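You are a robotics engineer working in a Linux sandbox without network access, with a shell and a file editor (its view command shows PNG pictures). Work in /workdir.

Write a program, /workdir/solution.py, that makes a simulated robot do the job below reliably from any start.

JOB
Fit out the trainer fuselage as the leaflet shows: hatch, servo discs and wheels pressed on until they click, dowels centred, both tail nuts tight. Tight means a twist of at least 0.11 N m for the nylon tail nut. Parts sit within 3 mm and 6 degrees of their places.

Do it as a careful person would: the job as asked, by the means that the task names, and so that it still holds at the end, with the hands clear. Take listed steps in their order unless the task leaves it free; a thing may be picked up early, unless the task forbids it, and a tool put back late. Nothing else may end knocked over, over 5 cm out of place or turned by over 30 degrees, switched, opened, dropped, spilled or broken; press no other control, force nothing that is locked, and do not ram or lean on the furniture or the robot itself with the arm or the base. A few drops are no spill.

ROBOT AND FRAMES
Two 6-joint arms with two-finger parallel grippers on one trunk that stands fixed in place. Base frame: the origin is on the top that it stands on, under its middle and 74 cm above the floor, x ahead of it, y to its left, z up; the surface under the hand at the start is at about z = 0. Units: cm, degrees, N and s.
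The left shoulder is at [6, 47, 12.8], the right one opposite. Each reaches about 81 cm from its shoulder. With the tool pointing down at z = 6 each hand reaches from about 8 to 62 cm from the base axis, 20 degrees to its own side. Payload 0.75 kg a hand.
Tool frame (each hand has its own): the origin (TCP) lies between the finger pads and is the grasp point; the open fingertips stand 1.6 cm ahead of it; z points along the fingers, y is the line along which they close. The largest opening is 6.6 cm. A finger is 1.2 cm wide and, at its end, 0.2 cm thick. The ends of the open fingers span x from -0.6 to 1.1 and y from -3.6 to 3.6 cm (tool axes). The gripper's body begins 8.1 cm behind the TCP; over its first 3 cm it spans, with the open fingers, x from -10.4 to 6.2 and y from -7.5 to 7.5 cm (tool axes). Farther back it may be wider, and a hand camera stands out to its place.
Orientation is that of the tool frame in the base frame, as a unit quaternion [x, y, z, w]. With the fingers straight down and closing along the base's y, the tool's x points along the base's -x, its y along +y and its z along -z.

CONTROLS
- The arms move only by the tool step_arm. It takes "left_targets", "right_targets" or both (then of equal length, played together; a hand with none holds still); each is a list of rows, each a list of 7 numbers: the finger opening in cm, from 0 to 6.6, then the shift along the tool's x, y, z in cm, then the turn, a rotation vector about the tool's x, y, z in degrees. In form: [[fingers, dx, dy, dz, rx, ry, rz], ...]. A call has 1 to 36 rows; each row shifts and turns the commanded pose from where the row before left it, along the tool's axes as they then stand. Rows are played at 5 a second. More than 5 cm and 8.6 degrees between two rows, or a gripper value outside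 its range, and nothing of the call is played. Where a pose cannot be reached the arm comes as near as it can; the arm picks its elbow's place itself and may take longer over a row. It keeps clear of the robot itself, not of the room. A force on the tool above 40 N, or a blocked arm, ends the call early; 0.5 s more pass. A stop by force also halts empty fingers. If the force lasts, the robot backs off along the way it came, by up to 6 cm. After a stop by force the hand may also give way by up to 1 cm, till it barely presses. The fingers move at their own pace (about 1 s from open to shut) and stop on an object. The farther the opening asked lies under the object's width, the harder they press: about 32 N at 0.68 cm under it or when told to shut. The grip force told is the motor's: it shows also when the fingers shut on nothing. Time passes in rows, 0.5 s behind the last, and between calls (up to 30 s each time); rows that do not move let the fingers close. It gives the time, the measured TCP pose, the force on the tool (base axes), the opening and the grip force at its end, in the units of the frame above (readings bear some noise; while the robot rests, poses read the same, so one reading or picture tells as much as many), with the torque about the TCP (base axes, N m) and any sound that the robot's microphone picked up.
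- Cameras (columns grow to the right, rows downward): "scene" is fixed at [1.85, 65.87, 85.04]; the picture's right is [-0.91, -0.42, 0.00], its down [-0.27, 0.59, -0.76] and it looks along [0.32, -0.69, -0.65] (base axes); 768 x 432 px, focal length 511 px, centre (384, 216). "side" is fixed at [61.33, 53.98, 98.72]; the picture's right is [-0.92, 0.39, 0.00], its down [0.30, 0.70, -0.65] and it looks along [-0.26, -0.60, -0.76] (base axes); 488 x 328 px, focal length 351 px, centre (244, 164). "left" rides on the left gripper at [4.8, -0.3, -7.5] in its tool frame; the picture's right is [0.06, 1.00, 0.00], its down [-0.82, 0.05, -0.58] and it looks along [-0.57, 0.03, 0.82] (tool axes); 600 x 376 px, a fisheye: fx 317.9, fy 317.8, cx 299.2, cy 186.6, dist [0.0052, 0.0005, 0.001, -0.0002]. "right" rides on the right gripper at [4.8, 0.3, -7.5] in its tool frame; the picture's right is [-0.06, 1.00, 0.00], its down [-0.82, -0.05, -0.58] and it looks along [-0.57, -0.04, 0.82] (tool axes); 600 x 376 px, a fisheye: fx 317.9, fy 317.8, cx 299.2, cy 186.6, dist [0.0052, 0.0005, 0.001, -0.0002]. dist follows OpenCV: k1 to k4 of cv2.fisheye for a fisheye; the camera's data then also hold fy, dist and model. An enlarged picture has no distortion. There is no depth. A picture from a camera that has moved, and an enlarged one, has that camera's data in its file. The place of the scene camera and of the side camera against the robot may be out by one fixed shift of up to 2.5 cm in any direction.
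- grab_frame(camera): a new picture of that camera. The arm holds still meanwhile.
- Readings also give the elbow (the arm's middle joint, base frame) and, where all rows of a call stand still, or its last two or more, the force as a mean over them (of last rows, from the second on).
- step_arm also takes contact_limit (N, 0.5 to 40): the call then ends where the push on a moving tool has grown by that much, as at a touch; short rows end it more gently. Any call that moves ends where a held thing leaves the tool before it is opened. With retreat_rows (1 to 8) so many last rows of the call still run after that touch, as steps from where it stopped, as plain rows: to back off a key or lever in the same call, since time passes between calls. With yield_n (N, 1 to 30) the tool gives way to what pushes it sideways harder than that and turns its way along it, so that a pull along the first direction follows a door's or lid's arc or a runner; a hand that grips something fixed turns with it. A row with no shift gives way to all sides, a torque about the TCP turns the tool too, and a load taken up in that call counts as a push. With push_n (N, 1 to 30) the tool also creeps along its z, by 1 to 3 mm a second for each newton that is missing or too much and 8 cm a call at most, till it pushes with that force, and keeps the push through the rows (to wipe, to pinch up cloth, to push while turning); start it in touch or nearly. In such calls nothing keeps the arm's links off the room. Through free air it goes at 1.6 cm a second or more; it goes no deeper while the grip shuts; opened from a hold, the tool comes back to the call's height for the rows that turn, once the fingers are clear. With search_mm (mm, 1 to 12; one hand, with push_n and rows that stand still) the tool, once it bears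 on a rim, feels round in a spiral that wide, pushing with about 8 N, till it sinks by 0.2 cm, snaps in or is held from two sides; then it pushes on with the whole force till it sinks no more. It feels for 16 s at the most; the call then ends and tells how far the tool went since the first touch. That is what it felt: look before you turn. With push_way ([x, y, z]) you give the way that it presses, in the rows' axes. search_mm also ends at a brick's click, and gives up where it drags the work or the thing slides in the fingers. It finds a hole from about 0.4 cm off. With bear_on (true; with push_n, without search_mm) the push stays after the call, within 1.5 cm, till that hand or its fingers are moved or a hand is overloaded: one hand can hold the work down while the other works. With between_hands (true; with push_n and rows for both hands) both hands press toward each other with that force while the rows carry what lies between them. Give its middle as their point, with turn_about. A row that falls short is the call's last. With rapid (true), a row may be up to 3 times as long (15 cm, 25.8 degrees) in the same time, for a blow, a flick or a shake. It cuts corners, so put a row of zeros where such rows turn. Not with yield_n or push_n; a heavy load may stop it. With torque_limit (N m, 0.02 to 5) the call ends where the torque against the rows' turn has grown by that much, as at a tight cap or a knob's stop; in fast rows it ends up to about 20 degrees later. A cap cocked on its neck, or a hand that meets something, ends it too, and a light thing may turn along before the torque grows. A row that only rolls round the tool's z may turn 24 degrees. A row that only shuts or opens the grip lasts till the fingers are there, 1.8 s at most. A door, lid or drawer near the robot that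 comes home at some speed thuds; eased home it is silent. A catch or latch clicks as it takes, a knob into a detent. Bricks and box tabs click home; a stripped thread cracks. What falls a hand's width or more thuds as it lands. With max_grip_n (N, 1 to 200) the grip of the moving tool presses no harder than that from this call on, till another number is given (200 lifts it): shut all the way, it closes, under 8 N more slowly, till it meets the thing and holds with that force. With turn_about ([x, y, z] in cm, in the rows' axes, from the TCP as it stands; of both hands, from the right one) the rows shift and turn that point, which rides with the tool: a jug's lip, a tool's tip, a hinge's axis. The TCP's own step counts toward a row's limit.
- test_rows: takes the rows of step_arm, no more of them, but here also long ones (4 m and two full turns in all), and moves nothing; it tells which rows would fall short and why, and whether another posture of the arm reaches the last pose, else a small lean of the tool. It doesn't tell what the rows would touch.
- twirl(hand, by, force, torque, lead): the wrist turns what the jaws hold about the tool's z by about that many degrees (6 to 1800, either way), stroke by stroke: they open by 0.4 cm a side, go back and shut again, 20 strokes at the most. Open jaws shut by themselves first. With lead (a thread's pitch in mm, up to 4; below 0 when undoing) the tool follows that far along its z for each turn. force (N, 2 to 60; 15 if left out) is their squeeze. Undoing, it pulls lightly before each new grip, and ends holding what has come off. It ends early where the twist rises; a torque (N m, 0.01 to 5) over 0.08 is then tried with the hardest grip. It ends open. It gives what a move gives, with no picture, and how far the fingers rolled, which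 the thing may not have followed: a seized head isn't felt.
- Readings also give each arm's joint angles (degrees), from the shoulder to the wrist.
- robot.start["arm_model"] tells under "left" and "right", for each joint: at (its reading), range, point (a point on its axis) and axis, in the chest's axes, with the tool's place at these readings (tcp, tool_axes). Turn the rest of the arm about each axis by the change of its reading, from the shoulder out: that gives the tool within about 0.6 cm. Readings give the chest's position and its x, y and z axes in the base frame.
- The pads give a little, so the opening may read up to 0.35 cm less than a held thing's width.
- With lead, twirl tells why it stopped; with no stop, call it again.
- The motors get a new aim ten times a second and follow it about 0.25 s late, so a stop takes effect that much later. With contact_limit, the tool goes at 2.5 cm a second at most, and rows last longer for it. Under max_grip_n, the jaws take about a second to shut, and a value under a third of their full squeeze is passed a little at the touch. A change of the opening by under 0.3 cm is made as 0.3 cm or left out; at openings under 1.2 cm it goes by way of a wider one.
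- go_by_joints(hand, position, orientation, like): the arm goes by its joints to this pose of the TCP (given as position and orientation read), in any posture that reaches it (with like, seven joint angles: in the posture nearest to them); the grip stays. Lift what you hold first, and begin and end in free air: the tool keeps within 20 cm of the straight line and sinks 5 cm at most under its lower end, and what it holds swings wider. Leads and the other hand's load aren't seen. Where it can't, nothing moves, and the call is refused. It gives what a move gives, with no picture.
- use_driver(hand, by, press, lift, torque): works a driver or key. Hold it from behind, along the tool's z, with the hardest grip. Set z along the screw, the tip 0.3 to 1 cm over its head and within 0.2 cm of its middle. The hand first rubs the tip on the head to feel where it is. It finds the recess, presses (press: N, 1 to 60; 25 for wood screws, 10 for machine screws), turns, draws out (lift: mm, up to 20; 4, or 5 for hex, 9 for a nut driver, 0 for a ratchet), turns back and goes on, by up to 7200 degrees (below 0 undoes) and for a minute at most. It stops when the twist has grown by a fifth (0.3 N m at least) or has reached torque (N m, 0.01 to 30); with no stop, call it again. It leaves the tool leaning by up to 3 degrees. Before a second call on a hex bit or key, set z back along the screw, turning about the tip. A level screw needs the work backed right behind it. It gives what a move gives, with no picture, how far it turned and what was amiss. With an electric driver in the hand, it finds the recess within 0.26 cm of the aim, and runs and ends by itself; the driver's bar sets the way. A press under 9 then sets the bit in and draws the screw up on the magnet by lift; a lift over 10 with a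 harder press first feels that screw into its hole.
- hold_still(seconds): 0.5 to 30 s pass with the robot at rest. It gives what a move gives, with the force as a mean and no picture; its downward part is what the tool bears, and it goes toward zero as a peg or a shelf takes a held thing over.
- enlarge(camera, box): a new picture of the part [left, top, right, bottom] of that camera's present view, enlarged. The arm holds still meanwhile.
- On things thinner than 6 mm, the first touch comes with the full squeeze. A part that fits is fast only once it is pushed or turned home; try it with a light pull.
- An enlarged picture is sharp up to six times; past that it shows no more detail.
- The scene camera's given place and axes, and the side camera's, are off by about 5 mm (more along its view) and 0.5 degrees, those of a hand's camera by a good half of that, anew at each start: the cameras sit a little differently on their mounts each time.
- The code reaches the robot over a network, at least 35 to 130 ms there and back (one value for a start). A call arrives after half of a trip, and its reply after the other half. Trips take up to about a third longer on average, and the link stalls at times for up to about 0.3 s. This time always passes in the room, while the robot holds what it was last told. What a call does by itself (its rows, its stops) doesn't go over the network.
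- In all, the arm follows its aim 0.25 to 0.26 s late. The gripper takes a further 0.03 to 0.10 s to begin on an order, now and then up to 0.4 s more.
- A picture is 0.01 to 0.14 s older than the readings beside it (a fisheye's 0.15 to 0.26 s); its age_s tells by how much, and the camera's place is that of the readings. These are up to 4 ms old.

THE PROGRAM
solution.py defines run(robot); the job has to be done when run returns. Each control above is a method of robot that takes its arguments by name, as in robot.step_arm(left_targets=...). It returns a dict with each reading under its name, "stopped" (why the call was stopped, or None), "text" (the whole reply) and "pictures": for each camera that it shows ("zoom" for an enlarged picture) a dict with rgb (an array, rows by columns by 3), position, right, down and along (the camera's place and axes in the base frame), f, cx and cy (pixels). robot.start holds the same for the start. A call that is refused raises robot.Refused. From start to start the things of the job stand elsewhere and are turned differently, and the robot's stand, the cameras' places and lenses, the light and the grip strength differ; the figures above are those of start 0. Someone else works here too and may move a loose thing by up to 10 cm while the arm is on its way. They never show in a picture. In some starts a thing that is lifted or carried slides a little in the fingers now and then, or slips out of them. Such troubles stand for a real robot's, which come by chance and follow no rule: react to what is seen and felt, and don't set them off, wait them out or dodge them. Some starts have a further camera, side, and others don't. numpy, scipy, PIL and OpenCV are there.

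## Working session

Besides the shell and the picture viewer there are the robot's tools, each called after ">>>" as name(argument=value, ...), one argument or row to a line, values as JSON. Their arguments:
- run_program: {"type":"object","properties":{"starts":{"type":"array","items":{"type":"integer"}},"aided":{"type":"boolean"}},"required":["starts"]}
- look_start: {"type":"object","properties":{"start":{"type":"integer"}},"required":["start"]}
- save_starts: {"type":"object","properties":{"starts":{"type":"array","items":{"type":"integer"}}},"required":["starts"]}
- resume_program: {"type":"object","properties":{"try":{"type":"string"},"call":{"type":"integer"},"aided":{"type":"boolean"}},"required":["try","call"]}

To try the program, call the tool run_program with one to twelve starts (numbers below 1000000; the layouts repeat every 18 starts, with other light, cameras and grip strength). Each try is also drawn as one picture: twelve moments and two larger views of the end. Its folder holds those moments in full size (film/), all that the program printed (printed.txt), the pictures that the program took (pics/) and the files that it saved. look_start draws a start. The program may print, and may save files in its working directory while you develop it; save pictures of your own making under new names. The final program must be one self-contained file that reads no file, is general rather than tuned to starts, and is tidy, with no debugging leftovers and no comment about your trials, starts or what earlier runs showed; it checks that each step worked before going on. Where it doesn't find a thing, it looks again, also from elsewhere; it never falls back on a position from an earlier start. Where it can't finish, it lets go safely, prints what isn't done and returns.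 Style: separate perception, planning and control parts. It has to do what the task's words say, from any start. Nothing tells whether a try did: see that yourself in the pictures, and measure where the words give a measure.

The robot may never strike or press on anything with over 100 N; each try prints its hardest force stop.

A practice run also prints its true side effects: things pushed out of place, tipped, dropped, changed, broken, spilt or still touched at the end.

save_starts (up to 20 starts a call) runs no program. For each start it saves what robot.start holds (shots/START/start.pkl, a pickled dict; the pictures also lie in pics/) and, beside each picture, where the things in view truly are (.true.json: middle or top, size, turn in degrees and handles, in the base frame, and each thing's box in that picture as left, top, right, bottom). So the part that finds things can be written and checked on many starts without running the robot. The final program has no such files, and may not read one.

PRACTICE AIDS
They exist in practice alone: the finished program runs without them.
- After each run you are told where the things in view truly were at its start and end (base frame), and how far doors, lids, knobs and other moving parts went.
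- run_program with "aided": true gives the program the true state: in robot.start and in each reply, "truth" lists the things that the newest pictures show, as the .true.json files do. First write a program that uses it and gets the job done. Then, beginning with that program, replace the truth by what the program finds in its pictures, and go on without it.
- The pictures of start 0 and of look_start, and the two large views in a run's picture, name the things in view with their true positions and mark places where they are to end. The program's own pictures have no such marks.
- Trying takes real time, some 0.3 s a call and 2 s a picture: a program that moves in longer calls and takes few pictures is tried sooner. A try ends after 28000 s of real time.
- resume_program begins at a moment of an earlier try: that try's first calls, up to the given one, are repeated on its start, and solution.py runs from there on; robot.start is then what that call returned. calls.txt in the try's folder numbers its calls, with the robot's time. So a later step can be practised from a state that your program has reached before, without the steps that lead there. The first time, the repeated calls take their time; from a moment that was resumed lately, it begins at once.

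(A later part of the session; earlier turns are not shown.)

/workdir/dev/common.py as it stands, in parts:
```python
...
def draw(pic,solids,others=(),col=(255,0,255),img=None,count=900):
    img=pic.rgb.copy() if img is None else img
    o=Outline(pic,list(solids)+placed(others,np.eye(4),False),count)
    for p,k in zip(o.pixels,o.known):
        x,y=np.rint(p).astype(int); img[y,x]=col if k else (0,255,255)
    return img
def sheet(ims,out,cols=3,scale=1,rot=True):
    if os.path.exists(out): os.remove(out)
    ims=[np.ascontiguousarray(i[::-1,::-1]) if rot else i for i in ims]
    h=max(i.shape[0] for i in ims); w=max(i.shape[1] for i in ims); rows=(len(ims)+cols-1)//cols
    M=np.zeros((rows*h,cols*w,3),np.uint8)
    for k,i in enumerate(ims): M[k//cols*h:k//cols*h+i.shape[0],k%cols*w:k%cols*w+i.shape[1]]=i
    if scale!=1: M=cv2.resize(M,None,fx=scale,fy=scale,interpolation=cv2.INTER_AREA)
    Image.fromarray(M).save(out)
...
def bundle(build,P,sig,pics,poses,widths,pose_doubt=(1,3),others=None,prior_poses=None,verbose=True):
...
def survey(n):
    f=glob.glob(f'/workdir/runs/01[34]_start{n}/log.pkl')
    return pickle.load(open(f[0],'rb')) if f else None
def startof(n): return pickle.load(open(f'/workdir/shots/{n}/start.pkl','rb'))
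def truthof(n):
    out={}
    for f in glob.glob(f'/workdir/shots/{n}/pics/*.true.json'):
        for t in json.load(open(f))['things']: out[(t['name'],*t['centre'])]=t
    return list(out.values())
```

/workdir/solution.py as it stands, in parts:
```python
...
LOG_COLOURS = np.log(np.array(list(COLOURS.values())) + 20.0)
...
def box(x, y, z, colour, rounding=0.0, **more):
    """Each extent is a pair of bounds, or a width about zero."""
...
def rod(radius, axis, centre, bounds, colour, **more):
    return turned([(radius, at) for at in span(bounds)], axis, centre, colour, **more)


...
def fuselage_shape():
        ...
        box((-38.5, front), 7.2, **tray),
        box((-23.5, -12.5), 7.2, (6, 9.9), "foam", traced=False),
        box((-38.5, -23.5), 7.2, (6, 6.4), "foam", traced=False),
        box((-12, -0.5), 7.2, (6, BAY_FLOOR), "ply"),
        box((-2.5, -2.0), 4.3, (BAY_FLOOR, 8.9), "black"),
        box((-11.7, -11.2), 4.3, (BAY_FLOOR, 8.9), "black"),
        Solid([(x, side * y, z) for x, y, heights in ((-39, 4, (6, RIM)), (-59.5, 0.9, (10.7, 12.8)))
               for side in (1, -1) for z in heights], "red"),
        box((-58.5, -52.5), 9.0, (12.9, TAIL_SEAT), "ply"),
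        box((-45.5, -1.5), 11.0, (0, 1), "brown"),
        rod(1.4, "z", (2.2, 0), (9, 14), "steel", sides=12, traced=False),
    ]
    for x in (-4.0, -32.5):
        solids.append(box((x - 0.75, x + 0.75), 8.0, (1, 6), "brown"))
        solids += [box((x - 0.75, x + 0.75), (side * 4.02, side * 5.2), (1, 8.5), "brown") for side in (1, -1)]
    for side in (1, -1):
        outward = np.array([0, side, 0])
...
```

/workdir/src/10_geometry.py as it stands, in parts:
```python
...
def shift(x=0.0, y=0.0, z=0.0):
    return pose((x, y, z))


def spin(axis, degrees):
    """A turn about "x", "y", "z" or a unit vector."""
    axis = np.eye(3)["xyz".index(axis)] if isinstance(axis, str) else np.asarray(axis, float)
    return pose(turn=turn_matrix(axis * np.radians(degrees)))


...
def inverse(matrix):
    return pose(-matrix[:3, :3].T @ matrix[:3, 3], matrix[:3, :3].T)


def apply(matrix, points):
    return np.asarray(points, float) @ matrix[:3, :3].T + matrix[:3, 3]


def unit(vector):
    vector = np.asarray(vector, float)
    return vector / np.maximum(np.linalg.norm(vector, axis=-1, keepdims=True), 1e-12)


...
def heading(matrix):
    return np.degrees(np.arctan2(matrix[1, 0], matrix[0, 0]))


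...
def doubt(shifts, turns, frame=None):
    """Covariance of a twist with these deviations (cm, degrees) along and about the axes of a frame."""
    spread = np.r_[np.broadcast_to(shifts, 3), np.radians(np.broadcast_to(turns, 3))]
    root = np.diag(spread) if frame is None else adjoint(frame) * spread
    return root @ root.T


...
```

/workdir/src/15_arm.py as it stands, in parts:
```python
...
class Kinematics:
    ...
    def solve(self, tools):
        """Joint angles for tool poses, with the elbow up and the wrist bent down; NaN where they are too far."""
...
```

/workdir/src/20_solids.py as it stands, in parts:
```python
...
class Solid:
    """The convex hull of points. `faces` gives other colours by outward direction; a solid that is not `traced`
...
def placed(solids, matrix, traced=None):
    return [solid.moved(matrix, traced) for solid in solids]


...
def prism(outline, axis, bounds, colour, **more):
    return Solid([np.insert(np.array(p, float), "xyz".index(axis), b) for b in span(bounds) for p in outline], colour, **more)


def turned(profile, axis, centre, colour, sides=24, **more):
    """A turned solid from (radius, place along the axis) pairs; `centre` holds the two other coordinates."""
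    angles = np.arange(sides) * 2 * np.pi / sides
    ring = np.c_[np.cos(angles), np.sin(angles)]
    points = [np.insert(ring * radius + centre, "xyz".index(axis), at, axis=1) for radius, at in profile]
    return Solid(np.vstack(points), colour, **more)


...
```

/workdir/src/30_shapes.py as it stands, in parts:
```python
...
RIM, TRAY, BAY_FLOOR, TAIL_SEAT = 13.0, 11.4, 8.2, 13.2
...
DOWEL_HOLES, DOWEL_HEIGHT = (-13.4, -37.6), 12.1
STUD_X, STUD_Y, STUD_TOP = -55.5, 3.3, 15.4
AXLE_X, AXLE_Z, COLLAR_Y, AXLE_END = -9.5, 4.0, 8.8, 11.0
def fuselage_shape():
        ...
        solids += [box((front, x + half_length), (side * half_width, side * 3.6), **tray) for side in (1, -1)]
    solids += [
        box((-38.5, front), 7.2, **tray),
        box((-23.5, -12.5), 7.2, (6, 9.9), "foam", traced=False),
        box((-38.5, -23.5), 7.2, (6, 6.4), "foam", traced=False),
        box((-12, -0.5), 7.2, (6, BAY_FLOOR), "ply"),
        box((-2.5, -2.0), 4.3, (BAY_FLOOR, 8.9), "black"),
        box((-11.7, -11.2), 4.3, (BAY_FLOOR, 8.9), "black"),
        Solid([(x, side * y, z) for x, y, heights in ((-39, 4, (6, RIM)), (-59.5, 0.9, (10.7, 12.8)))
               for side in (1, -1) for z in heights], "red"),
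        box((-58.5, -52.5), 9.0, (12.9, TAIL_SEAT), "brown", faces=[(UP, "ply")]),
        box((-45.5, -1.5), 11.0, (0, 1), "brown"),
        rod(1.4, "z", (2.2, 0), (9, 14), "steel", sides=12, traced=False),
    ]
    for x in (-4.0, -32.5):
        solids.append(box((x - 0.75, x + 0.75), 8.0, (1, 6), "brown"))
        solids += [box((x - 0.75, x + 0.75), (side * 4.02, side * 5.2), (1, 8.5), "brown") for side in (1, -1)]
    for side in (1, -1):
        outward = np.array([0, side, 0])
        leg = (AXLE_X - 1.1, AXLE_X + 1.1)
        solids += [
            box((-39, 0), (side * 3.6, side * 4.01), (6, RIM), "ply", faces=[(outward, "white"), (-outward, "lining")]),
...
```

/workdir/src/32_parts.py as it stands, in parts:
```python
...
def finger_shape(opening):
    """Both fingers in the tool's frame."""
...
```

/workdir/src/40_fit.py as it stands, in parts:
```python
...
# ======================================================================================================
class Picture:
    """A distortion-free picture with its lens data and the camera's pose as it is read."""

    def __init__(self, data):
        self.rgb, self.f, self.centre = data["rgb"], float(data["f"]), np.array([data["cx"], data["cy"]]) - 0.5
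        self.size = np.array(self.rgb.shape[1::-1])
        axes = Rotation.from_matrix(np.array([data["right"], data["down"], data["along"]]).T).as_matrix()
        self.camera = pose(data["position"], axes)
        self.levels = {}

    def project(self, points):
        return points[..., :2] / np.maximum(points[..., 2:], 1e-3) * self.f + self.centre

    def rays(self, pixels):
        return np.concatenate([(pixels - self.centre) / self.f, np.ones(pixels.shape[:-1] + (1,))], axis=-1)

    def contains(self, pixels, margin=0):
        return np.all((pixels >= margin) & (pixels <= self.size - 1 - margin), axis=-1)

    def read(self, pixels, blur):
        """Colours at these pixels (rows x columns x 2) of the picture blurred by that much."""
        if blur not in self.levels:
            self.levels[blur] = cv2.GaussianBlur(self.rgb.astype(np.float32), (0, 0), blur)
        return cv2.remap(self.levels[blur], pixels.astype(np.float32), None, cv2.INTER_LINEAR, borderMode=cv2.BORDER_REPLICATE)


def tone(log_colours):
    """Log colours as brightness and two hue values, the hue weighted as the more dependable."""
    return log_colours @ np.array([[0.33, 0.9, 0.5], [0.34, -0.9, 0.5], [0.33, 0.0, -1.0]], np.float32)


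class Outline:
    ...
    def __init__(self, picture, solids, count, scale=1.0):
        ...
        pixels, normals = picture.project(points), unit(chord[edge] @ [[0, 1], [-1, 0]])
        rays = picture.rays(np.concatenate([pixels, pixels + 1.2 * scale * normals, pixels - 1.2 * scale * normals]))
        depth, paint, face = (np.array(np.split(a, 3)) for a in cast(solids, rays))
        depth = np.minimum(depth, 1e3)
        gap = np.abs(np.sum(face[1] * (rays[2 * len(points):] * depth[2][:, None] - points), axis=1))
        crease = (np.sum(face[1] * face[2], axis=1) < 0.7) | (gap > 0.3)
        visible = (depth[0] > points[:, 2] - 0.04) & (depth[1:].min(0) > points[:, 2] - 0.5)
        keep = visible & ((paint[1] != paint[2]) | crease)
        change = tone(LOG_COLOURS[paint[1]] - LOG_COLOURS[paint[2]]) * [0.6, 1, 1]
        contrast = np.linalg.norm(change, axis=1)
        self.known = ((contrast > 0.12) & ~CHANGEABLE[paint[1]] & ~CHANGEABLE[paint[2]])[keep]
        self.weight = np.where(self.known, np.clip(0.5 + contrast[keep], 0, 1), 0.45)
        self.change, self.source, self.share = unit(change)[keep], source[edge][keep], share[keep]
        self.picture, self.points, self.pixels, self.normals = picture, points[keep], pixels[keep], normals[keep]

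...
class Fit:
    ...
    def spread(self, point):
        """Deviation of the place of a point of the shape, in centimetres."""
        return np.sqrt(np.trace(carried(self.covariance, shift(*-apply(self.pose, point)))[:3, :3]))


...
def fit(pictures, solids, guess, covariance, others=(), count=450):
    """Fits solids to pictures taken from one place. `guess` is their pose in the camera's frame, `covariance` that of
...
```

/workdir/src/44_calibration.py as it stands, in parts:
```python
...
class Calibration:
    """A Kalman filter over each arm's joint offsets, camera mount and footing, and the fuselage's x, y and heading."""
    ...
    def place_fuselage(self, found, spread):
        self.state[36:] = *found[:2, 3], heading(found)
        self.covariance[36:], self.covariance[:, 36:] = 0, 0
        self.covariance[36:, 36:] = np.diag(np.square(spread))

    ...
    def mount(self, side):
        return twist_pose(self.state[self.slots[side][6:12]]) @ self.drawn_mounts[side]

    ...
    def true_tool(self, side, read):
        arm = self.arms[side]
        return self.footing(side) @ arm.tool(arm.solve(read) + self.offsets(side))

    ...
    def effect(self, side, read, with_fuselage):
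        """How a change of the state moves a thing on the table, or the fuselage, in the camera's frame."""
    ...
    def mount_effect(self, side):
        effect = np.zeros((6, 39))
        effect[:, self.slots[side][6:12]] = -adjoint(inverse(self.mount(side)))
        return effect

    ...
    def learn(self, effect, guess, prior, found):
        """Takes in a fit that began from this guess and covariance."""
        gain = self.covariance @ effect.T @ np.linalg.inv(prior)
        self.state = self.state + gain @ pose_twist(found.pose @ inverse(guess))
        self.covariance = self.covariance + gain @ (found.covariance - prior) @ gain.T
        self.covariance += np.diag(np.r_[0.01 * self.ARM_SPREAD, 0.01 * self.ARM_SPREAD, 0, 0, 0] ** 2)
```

View /workdir/v/a.png

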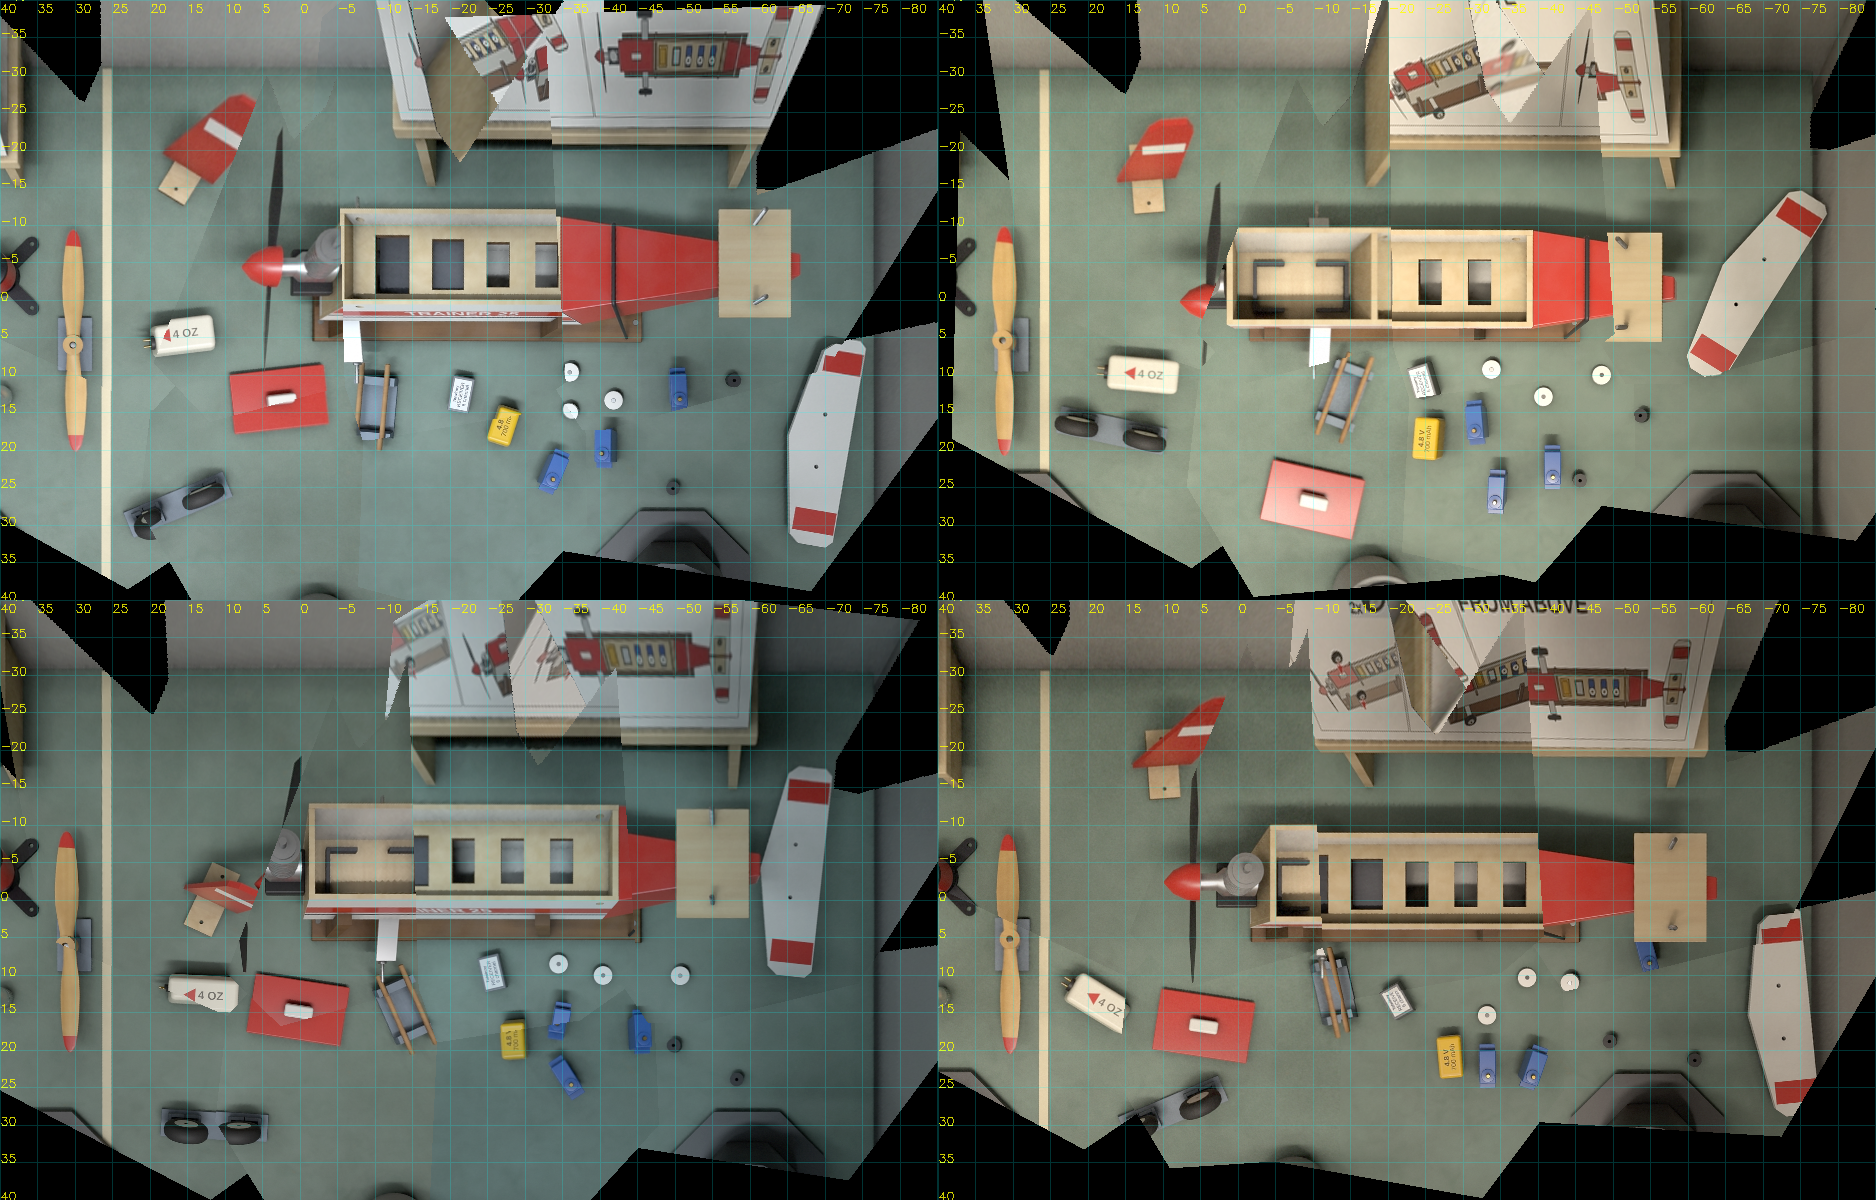

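```bash
cd /workdir && cat >> dev/common.py <<'EOF'
ORIGIN={0:(44,2.5),1:(39,7.5),2:(39,17.5),3:(39,17.5),4:(44,2.5),5:(44,12.5),6:(39,17.5),7:(39,12.5),8:(39,17.5),9:(44,12.5),10:(44,12.5),11:(44,12.5),12:(44,12.5),13:(39,17.5),14:(44,17.5),15:(44,12.5),16:(39,17.5),17:(44,12.5)}
NAMES={'fuel tank':TANK,'receiver pack':PACK,'radio receiver':RECEIVER,'tray servo':SERVO,'wing dowel':DOWEL,'tailplane':TAILPLANE,'tail fin':FIN,'tank hatch':HATCH,'servo disc':DISC,'nylon tail nut':NUT}
def truepose(t):
    k=NAMES[t['name']]; R=spin('z',t['yaw']+180); c=apply(R,k.centre); return shift(t['centre'][0]-c[0],t['centre'][1]-c[1])@R@k.rests[0]
def fusof(n): return shift(*ORIGIN[n%18])@spin('z',90)
EOF
cat > /tmp/t.py <<'EOF'
exec(open('/workdir/dev/det.py').read().split("if __name__")[0])
for n in range(18):
    F=fusof(n); o=f'{n:2d} {ORIGIN[n]}'
    for t in sorted(truthof(n),key=lambda t:t['name']):
        W=inverse(F)@truepose(t)
        if t['name'] in('tailplane','tail fin','tank hatch','fuel tank'): o+=f" {t['name'][-5:]}({W[0,3]:.1f},{W[1,3]:.1f},{heading(W):.0f})"
        if t['name']=='tailplane': o+=f" tips {apply(W,[-.6,10.5,0])[0]+76.5:.1f} {apply(W,[-.6,-10.5,0])[0]+76.5:.1f}"
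    print(o)
ims=[]
for n,z in ((10,10.),(1,10.),(0,8.),(0,9.)):
    pass
s=startof(0)
def tri(obs):
    A=np.zeros((3,3));b=np.zeros(3)
    for C,p,px in obs:
        d=unit(C[:3,:3]@p.rays(np.array(px,float))); M=np.eye(3)-np.outer(d,d); A+=M; b+=M@C[:3,3]
    return np.linalg.solve(A,b)
V={}
for cam in('scene','side'):
    p=Picture(s['pictures'][cam]); g=inverse(p.camera)@fusof(0); r=fit([p],FUSELAGE.solids,g,doubt(1,.5)); V[cam]=(inverse(r.pose),p)
print(tri([(*V['scene'],(245,26)),(*V['side'],(25,50))]),tri([(*V['scene'],(342,4)),(*V['side'],(79,48))]),tri([(*V['scene'],(303,180)),(*V['side'],(133,187))]))
sheet([cv2.resize(s['pictures']['scene']['rgb'][:260,200:450],None,fx=3,fy=3),cv2.resize(s['pictures']['side']['rgb'][:260,:250],None,fx=3,fy=3)],'v/a.png',2,rot=False)
EOF
python3 /tmp/t.py
```

```text
 0 (44, 2.5)  tank(15.9,5.2,7) l fin(15.1,-17.2,-32) plane(-68.3,18.8,-10) tips 9.4 5.8 hatch(2.9,13.2,6)
 1 (39, 7.5)  tank(18.6,13.8,-32) l fin(10.2,-18.0,4) plane(-71.4,14.8,6) tips 3.4 5.6 hatch(4.6,16.7,-9)
 2 (39, 17.5)  tank(15.1,5.6,-4) l fin(7.1,-10.5,10) plane(-70.2,5.4,-3) tips 6.3 5.2 hatch(-1.3,19.7,-16)
 3 (39, 17.5)  tank(15.6,17.4,8) l fin(19.8,0.9,34) plane(-66.3,-7.7,4) tips 8.9 10.3 hatch(-1.3,11.4,-1)
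 4 (44, 2.5)  tank(16.6,7.8,-26) l fin(6.3,-17.2,-21) plane(-65.8,17.4,-7) tips 11.4 8.8 hatch(-9.1,24.1,-5)
 5 (44, 12.5)  tank(15.1,10.8,-14) l fin(13.3,-13.8,-3) plane(-65.2,15.4,2) tips 10.3 11.1 hatch(0.4,13.0,-13)
 6 (39, 17.5)  tank(19.5,6.9,12) l fin(8.6,-14.5,37) plane(-71.5,5.3,-6) tips 5.5 3.3 hatch(-2.2,18.6,-17)
 7 (39, 12.5)  tank(15.2,7.1,-19) l fin(5.6,-12.9,14) plane(-67.2,-1.9,-21) tips 12.5 5.0 hatch(-3.9,12.6,-14)
 8 (39, 17.5)  tank(20.1,7.7,11) l fin(20.3,-4.4,-3) plane(-69.8,8.2,-6) tips 7.2 5.0 hatch(-2.2,11.1,-14)
 9 (44, 12.5)  tank(19.5,10.8,-15) l fin(17.8,-15.8,-21) plane(-70.5,-4.4,0) tips 5.4 5.4 hatch(-9.3,27.6,17)
10 (44, 12.5)  tank(13.5,11.9,-3) l fin(11.9,-0.1,-25) plane(-65.2,-3.2,-6) tips 11.8 9.6 hatch(0.3,14.6,-9)
11 (44, 12.5)  tank(9.6,5.0,1) l fin(10.0,-10.2,2) plane(-61.6,3.0,-24) tips 18.7 10.1 hatch(-0.5,24.9,13)
12 (44, 12.5)  tank(16.6,9.8,-11) l fin(14.5,-11.1,-1) plane(-62.9,-1.8,-3) tips 13.6 12.5 hatch(-7.8,26.9,-2)
13 (39, 17.5)  tank(13.1,10.2,-5) l fin(12.2,-16.0,4) plane(-67.8,-2.0,-32) tips 13.7 2.6 hatch(-9.7,26.3,-13)
14 (44, 17.5)  tank(16.1,7.8,-27) l fin(8.6,-11.9,7) plane(-69.7,-1.1,-15) tips 9.0 3.5 hatch(-9.9,30.0,-7)
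15 (44, 12.5)  tank(15.5,14.0,-9) l fin(11.5,-17.0,6) plane(-65.0,-2.9,30) tips 5.7 16.2 hatch(1.5,19.1,7)
16 (39, 17.5)  tank(14.6,8.7,-9) l fin(13.2,-8.6,21) plane(-65.1,-7.1,11) tips 8.8 12.8 hatch(-1.3,15.4,4)
17 (44, 12.5)  tank(12.5,8.3,5) l fin(9.3,-13.7,21) plane(-64.3,-2.2,-21) tips 15.4 7.9 hatch(-0.2,21.4,1)
[-35.7  -36.86  44.97] [-59.77 -26.1   37.37] [-29.72 -24.27  -0.07]
```

View /workdir/v/a.png

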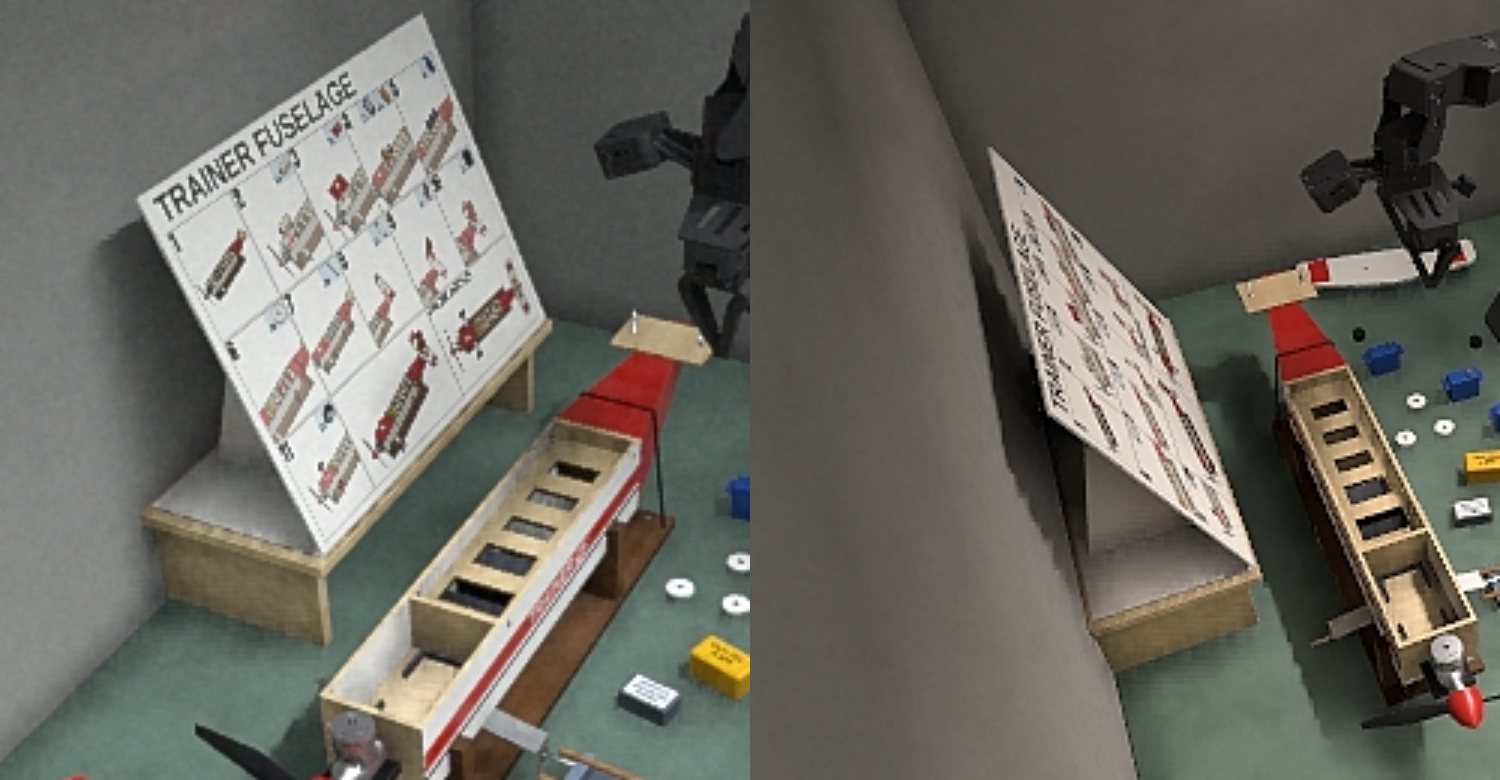

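```bash
cd /workdir && cat > dev/cal0.py <<'EOF'
exec(open('/workdir/dev/common.py').read())
s=startof(0); cal=Calibration(s)
cal.state[:12]=[-.18,-.1,-.2,.05,-2.12,.55,-.02,0,.4,*np.radians([.02,.18,0])]; cal.state[18:30]=[.97,.13,-.3,-3.09,-1.0,2.13,-.14,-.39,.15,*np.radians([.06,.27,.04])]
cal.state[36:]=44.55,2.27,90
def cam(l): p=Picture(l['pic']); h=l['hand']; return p,cal.true_tool(h,p.camera@inverse(cal.drawn_mounts[h]))@cal.mount(h)
def loadpics(run): return [l for l in pickle.load(open(f'runs/{run}/log.pkl','rb')) if l['kind']=='pic' and l['box']]
EOF
cat > /tmp/t.py <<'EOF'
exec(open('/workdir/dev/cal0.py').read())
LL=loadpics('006_start0')+loadpics('010_start0'); ims=[]; idx=[]
for i,l in enumerate(LL):
    p,C=cam(l); g=inverse(C)@cal.fuselage
    a=p.contains(p.project(apply(g,[[5,0,11],[2,0,14]])),40).all() and apply(g,[5,0,11])[2]>0; b=p.contains(p.project(apply(g,[[-55,3,13],[-55,-3,13]])),40).all()and apply(g,[-55,0,11])[2]>0
    if a or b: idx.append((i,'nose' if a else 'tail',inverse(g)[:3,3].round(0)))
print(idx)
pick=[i for i,t,_ in idx if t=='nose'][::3][:6]+[i for i,t,_ in idx if t=='tail'][::3][:6]
for i in pick:
    p,C=cam(LL[i]); g=inverse(C)@cal.fuselage; r=fit([p],FUSELAGE.solids,g,doubt(.1,.3)); ims.append(draw(p,placed(FUSELAGE.solids,r.pose)))
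sheet(ims,'v/a.png',4,.75)
EOF
python3 /tmp/t.py
```

```text
[(0, 'tail', array([-50.,   5.,  36.])), (5, 'nose', array([-19.,   4.,  30.])), (8, 'tail', array([-56.,   4.,  34.])), (9, 'tail', array([-44.,   4.,  34.])), (11, 'tail', array([-48.,  18.,  27.])), (17, 'nose', array([ 8.,  9., 33.])), (19, 'nose', array([12., 18., 25.])), (24, 'tail', array([-15.,  16.,  32.])), (27, 'nose', array([-23.,  10.,  31.])), (29, 'tail', array([-42.,  13.,  33.])), (31, 'tail', array([-47.,  29.,  26.])), (32, 'nose', array([-32.,  16.,  24.])), (35, 'nose', array([-22.,  16.,  28.])), (39, 'nose', array([-38.,   7.,  26.])), (40, 'nose', array([-15.,  11.,  25.])), (41, 'nose', array([-15.,   0.,  26.])), (43, 'nose', array([-49.,   5.,  41.])), (45, 'nose', array([-52.,   9.,  32.])), (46, 'tail', array([-52.,  17.,  33.])), (47, 'nose', array([-45.,  17.,  35.])), (49, 'tail', array([-48.,   8.,  40.])), (50, 'tail', array([-55.,  11.,  39.])), (51, 'nose', array([-36.,  12.,  34.])), (52, 'tail', array([-42.,  12.,  35.])), (54, 'nose', array([-5., 18., 36.])), (55, 'nose', array([-13.,  20.,  28.])), (57, 'tail', array([-44.,  26.,  23.])), (59, 'tail', array([-29.,  19.,  24.])), (60, 'tail', array([-5.,  8., 24.])), (61, 'tail', array([-4.,  7., 23.])), (62, 'tail', array([ 8.,  9., 22.])), (63, 'tail', array([18.,  8., 25.])), (64, 'tail', array([-0., 14., 27.])), (66, 'nose', array([-6., 23., 23.])), (68, 'tail', array([ 4.,  7., 25.])), (69, 'nose', array([21., 16., 30.])), (70, 'tail', array([13.,  0., 35.])), (73, 'tail', array([ 4., 10., 27.])), (74, 'tail', array([ 4., 17., 24.])), (76, 'nose', array([15.,  8., 23.])), (77, 'nose', array([ 1., 25., 35.])), (78, 'tail', array([ 9., 13., 24.])), (79, 'tail', array([12., 20., 25.])), (80, 'tail', array([12.,  9., 26.])),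 (81, 'nose', array([ 7., 17., 38.])), (82, 'tail', array([ 7.,  8., 30.])), (83, 'nose', array([20., 17., 29.])), (86, 'tail', array([ 4.,  5., 28.])), (87, 'tail', array([ 1., 11., 21.])), (88, 'tail', array([ 8.,  2., 33.])), (89, 'tail', array([ 1., 14., 22.])), (90, 'nose', array([20., 18., 25.])), (92, 'nose', array([-2., 17., 26.])), (93, 'tail', array([ 3., 21., 27.])), (94, 'nose', array([ 4., 28., 31.])), (95, 'nose', array([12., 21., 23.])), (96, 'nose', array([ 7., 15., 23.])), (97, 'nose', array([ 3., 18., 25.])), (98, 'tail', array([13., 10., 28.])), (99, 'nose', array([ 1., 17., 26.]))]
```

View /workdir/v/a.png

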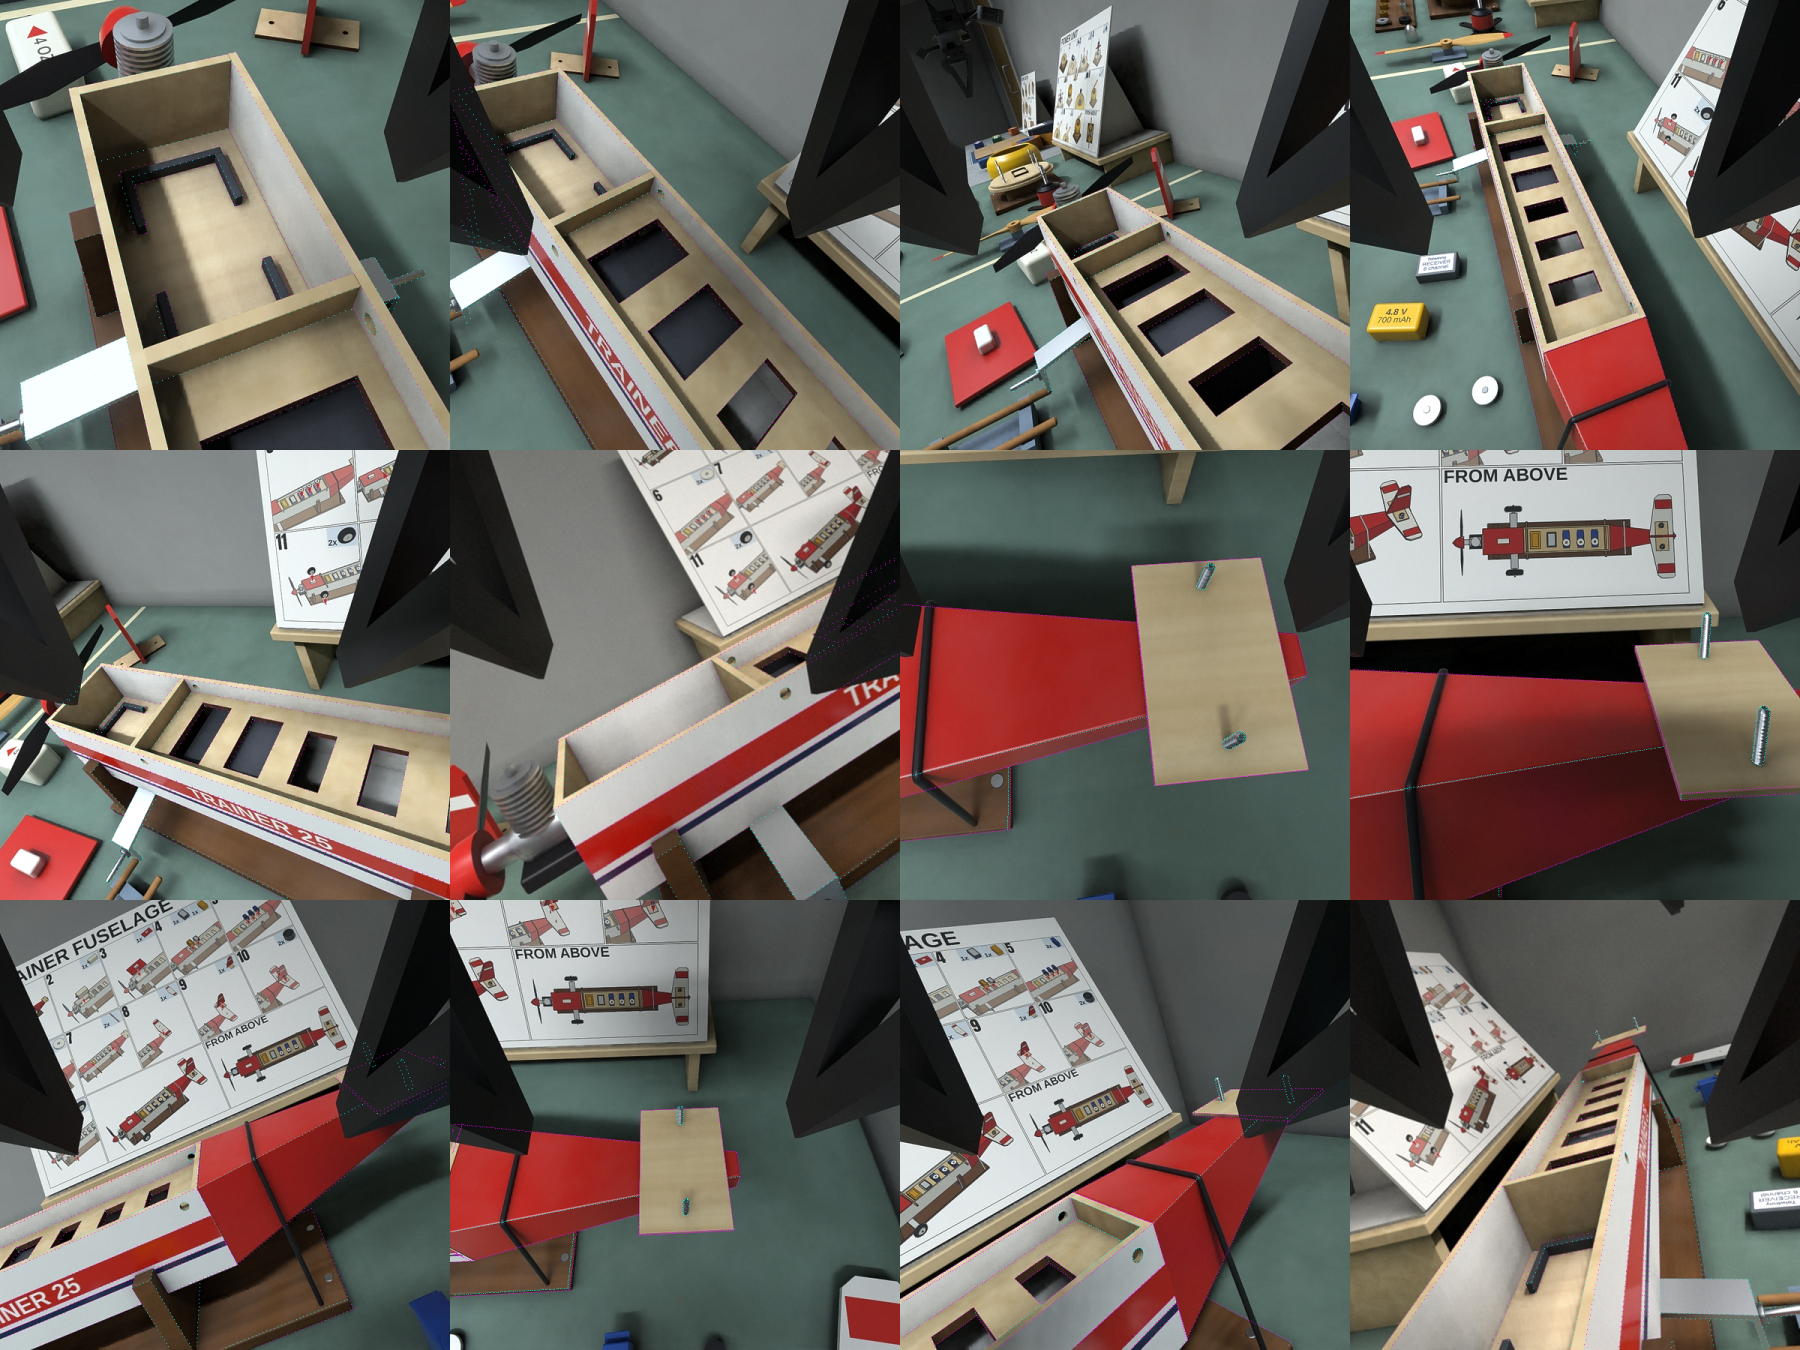

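```bash
cd /workdir && sed -i 's/(12.9, TAIL_SEAT), "brown", faces=\[(UP, "ply")\]),/(12.9, TAIL_SEAT), "ply"),/' src/30_shapes.py && cat > /tmp/t.py <<'EOF'
exec(open('/workdir/dev/cal0.py').read())
LL=loadpics('010_start0')
keep=[s for s in FUSELAGE.solids if s.points[:,0].min()>-46 and s.points[:,0].max()<1]
def build(p):
    S=keep+[Solid([(x,s*y,z) for x,y,hs in((-39,4,(6,13)),(p.tx,p.ty,(p.tz0,p.tz1))) for s in(1,-1) for z in hs],'red'),box((p.p0,p.p1),2*p.pw,(p.pz0,p.pz1),'ply')]
    for s in(1,-1): S.append(turned([(p.sr,p.pz1),(p.sr,p.st-.15),(p.sr-.09,p.st)],'z',(p.sx,s*p.sy),'steel',sides=12))
    S.append(rod(p.er,'z',(p.ex,0),(10.5,p.ez),'steel',sides=16))
    S.append(turned([(p.r0,p.x0),(p.r1,(p.x0*2+p.x1)/3),(p.r2,(p.x0+2*p.x1)/3),(.1,p.x1)],'x',(0,p.z),'red',sides=16))
    for s in(1,-1): S.append(Solid([(p.bx+a*dx*1.0,s*y,p.z+s*a*dz) for y,dx,dz in((1.5,p.d0,p.h0),(5.5,p.d1,p.h1),(p.L,p.d2,p.h2)) for a in(1,-1)]+[(p.bx+.05,s*5,p.z),(p.bx-.05,s*5,p.z)],'black'))
    return S
P=dict(tx=-59.5,ty=.9,tz0=10.7,tz1=12.8,p0=-58.5,p1=-52.5,pw=4.5,pz0=12.9,pz1=13.2,sr=.2,st=15.4,sx=-55.5,sy=3.3,er=1.3,ex=2.2,ez=14.,r0=1.8,r1=1.6,r2=1.1,x0=5.6,x1=9.3,z=9.5,bx=6.2,d0=.3,h0=.5,d1=.4,h1=.9,d2=.1,h2=.3,L=12)
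pics=[];poses=[];pri=[];oth=[]
for l in LL[::2]:
    p,C=cam(l); g=inverse(C)@cal.fuselage; f=placed(finger_shape(6.6),inverse(cal.mount(l['hand']))); r=fit([p],keep,g,doubt(.08,.2),f)
    pics.append(p); poses.append(r.pose if r.quality>.5 else g); pri.append((g,doubt(.06,.13))); oth.append(f)
P,poses=bundle(build,P,{'*':.3},pics,poses,[12,10,8,6,5,4,3,2,1.5,1,1],prior_poses=pri,others=oth)
sheet([draw(pics[i],placed(build(P),poses[i]),oth[i]) for i in (22,23,24,28,31,36,37,38)],'v/a.png',4,.75)
EOF
time python3 /tmp/t.py
```

```text
quality [0.85 0.87 0.86 0.84 0.86 0.88 0.87 0.87 0.85 0.85 0.73 0.75 0.83 0.9  0.87 0.94 0.9  0.77 0.85 0.88 0.84 0.77 0.82 0.81 0.78 0.7  0.78 0.83 0.69 0.8  0.79 0.77 0.78 0.78 0.75 0.69 0.76 0.78 0.78 0.79]
tx=-59.287, ty=0.894, tz0=10.999(±0.02), tz1=12.932, p0=-58.346, p1=-52.321, pw=4.547, pz0=13.215, pz1=13.218, sr=0.097, st=15.558(±0.06), sx=-55.274, sy=3.226, er=1.502, ex=2.169, ez=13.659, r0=1.804, r1=1.704, r2=1.198, x0=5.699, x1=9.154(±0.02), z=10.027, bx=6.396, d0=0.261, h0=-0.152, d1=-0.283, h1=0.532, d2=0.250(±0.02), h2=-0.612(±0.03), L=12.368(±0.04)
real	0m18.650s
user	0m21.232s
sys	0m0.360s
```

View /workdir/v/a.png

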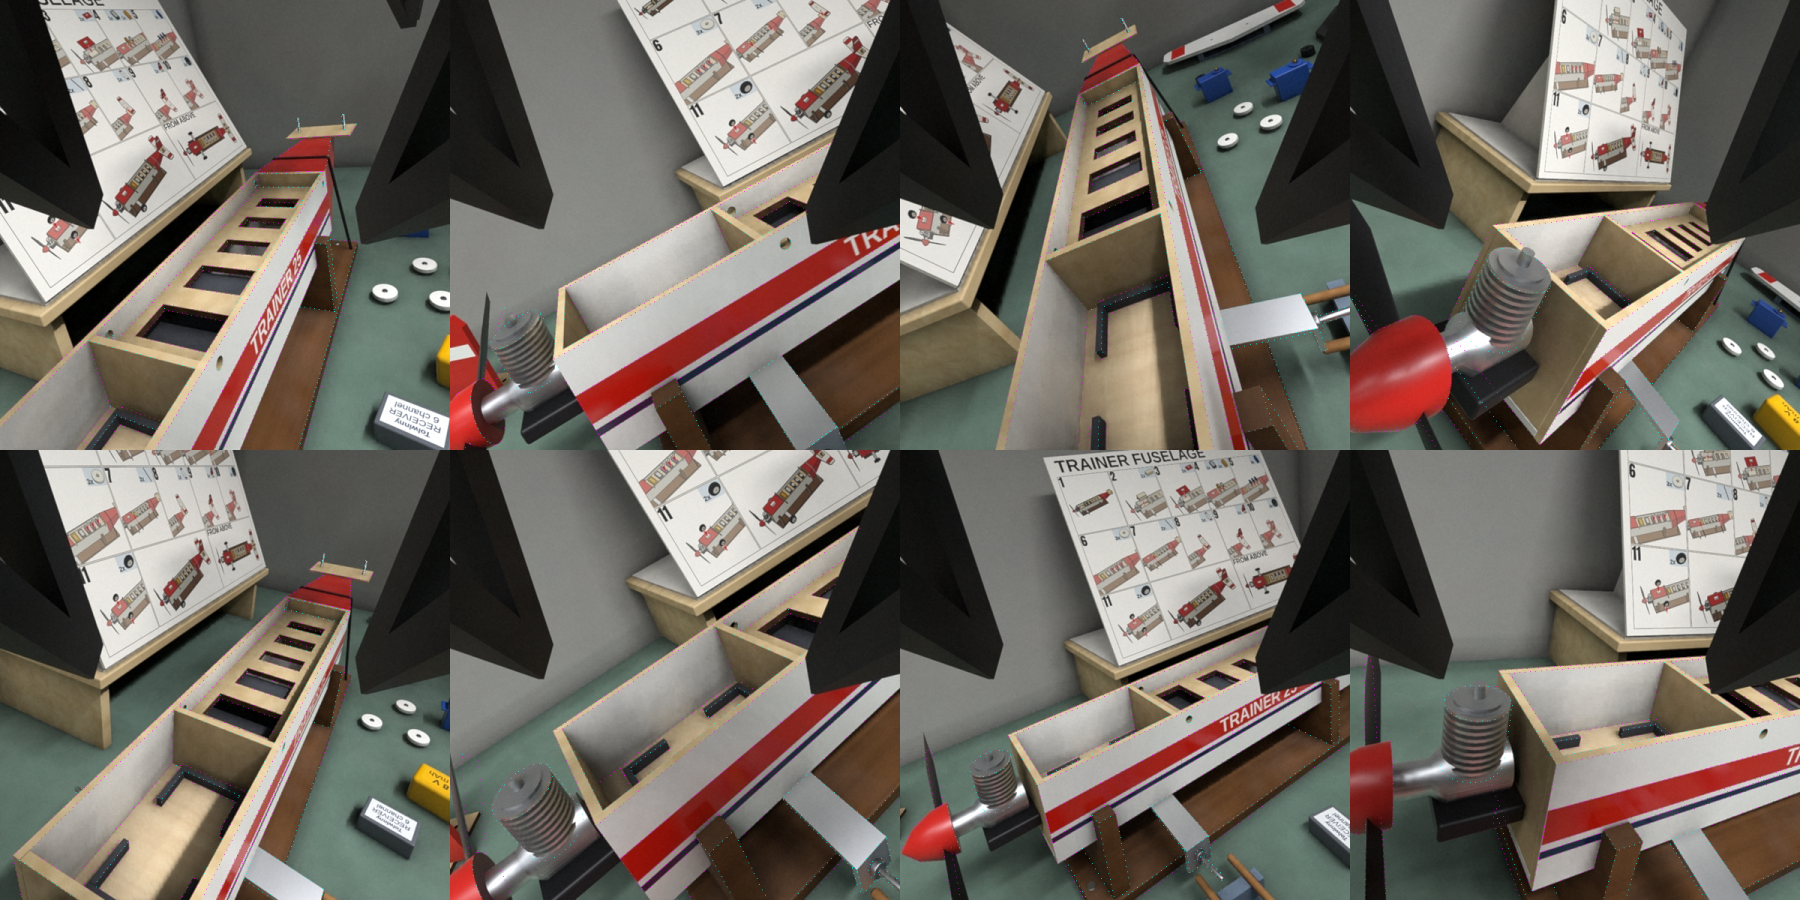

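```bash
cd /workdir && python3 - <<'EOF'
s=open('src/30_shapes.py').read()
s=s.replace("STUD_X, STUD_Y, STUD_TOP = -55.5, 3.3, 15.4","STUD_X, STUD_Y, STUD_TOP = -55.35, 3.25, 15.45")
s=s.replace("(-59.5, 0.9, (10.7, 12.8))","(-59.3, 0.9, (11, 12.92))").replace('box((-58.5, -52.5), 9.0, (12.9, TAIL_SEAT), "ply"),','box((STUD_X - 3, STUD_X + 3), 9.04, (12.92, TAIL_SEAT), "ply"),')
s=s.replace('''        rod(1.4, "z", (2.2, 0), (9, 14), "steel", sides=12, traced=False),
''','''        rod(1.4, "z", (2.2, 0), (9, 14.4), "steel", sides=12, traced=False),
        box((0, 5.7), 3.6, (8, 11), "steel", traced=False),
        turned([(1.8, 5.7), (1.7, 6.85), (1.2, 8), (0.1, 9.2)], "x", (0, 10), "red", sides=16),
        prism([(-12.5, 10), (-6, 9), (6, 9), (12.5, 10), (6, 11), (-6, 11)], "x", (6.0, 6.8), "black", traced=False),
        prism([(-5, 1), (5, 1), (3.6, 13.2), (-3.6, 13.2)], "x", (-43.3, -43.28), "black", traced=False),
''')
s=s.replace('''        prism([(-5, 1), (5, 1), (3.6, 13.2), (-3.6, 13.2)], "x", (-43.3, -43.28), "black", traced=False),
''','')
open('src/30_shapes.py','w').write(s)
s=open('src/40_fit.py').read()
s=s.replace('''        change = tone(LOG_COLOURS[paint[1]] - LOG_COLOURS[paint[2]]) * [0.6, 1, 1]
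''','''        shade = np.where(depth < 1e3, SHADE * (np.clip(face @ picture.camera[2, :3], 0, 1) - 1), 0)
        change = tone(LOG_COLOURS[paint[1]] - LOG_COLOURS[paint[2]] + (shade[1] - shade[2])[:, None]) * [0.6, 1, 1]
''').replace("class Picture:","SHADE = 0.4\n\n\nclass Picture:")
open('src/40_fit.py','w').write(s)
EOF
cat > /tmp/t.py <<'EOF'
exec(open('/workdir/dev/common.py').read())
for SHADE in map(float,sys.argv[1:]):
  Q=[]
  for n in range(18):
    L=survey(n)
    if not L: continue
    s=startof(n); cal=Calibration(s); cal.place_fuselage(fusof(n),(.5,.5,.3)); out=[]
    for k in (5,6,4,7,3,2,1,0):
        l=L[k]; h=l['hand']; p=Picture(l['pic']); read=p.camera@inverse(cal.drawn_mounts[h]); w=l['r'][h+'_gripper_width']
        if k in(5,3):
            H=cal.mount_effect(h); g=inverse(cal.mount(h)); pr=cal.spread(H)+doubt(.03,.1); r=fit([p],finger_shape(w),g,pr); cal.learn(H,g,pr,r)
        fing=placed(finger_shape(w),inverse(cal.mount(h))); cam=cal.true_tool(h,read)@cal.mount(h)
        H=cal.effect(h,read,True); g=inverse(cam)@cal.fuselage; pr=cal.spread(H)+doubt(.07,.15); r=fit([p],FUSELAGE.solids,g,pr,fing)
        if r.quality>.45 and r.count>80: cal.learn(H,g,pr,r)
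        out.append((r.quality,r.surprise))
    Q.append(out)
  Q=np.array(Q); print(SHADE,np.median(Q[...,0],0),Q[...,0].min(0),np.sqrt((Q[...,1]**2).mean(0)))
EOF
export OMP_NUM_THREADS=1 OPENBLAS_NUM_THREADS=1; python3 /tmp/t.py 0 0.3 & python3 /tmp/t.py 0.5 0.8; wait
```

```text
0.0 [0.77 0.86 0.87 0.83 0.8  0.7  0.72 0.75] [0.67 0.76 0.75 0.77 0.64 0.64 0.65 0.  ] [1.62 1.83 1.55 1.44 2.24 1.87 1.78 1.51]
0.3 [0.74 0.85 0.87 0.83 0.8  0.68 0.7  0.74] [0.64 0.74 0.74 0.76 0.63 0.62 0.65 0.  ] [1.62 1.75 1.47 1.51 2.27 1.81 1.78 1.57]
0.5 [0.72 0.85 0.86 0.82 0.79 0.67 0.68 0.72] [0.62 0.73 0.73 0.77 0.63 0.61 0.64 0.  ] [1.62 1.76 1.46 1.59 2.28 1.81 1.78 1.55]
0.8 [0.69 0.84 0.84 0.82 0.76 0.65 0.65 0.7 ] [0.58 0.7  0.71 0.76 0.6  0.58 0.61 0.  ] [1.62 1.77 1.45 1.7  2.27 1.82 1.8  1.57]
```

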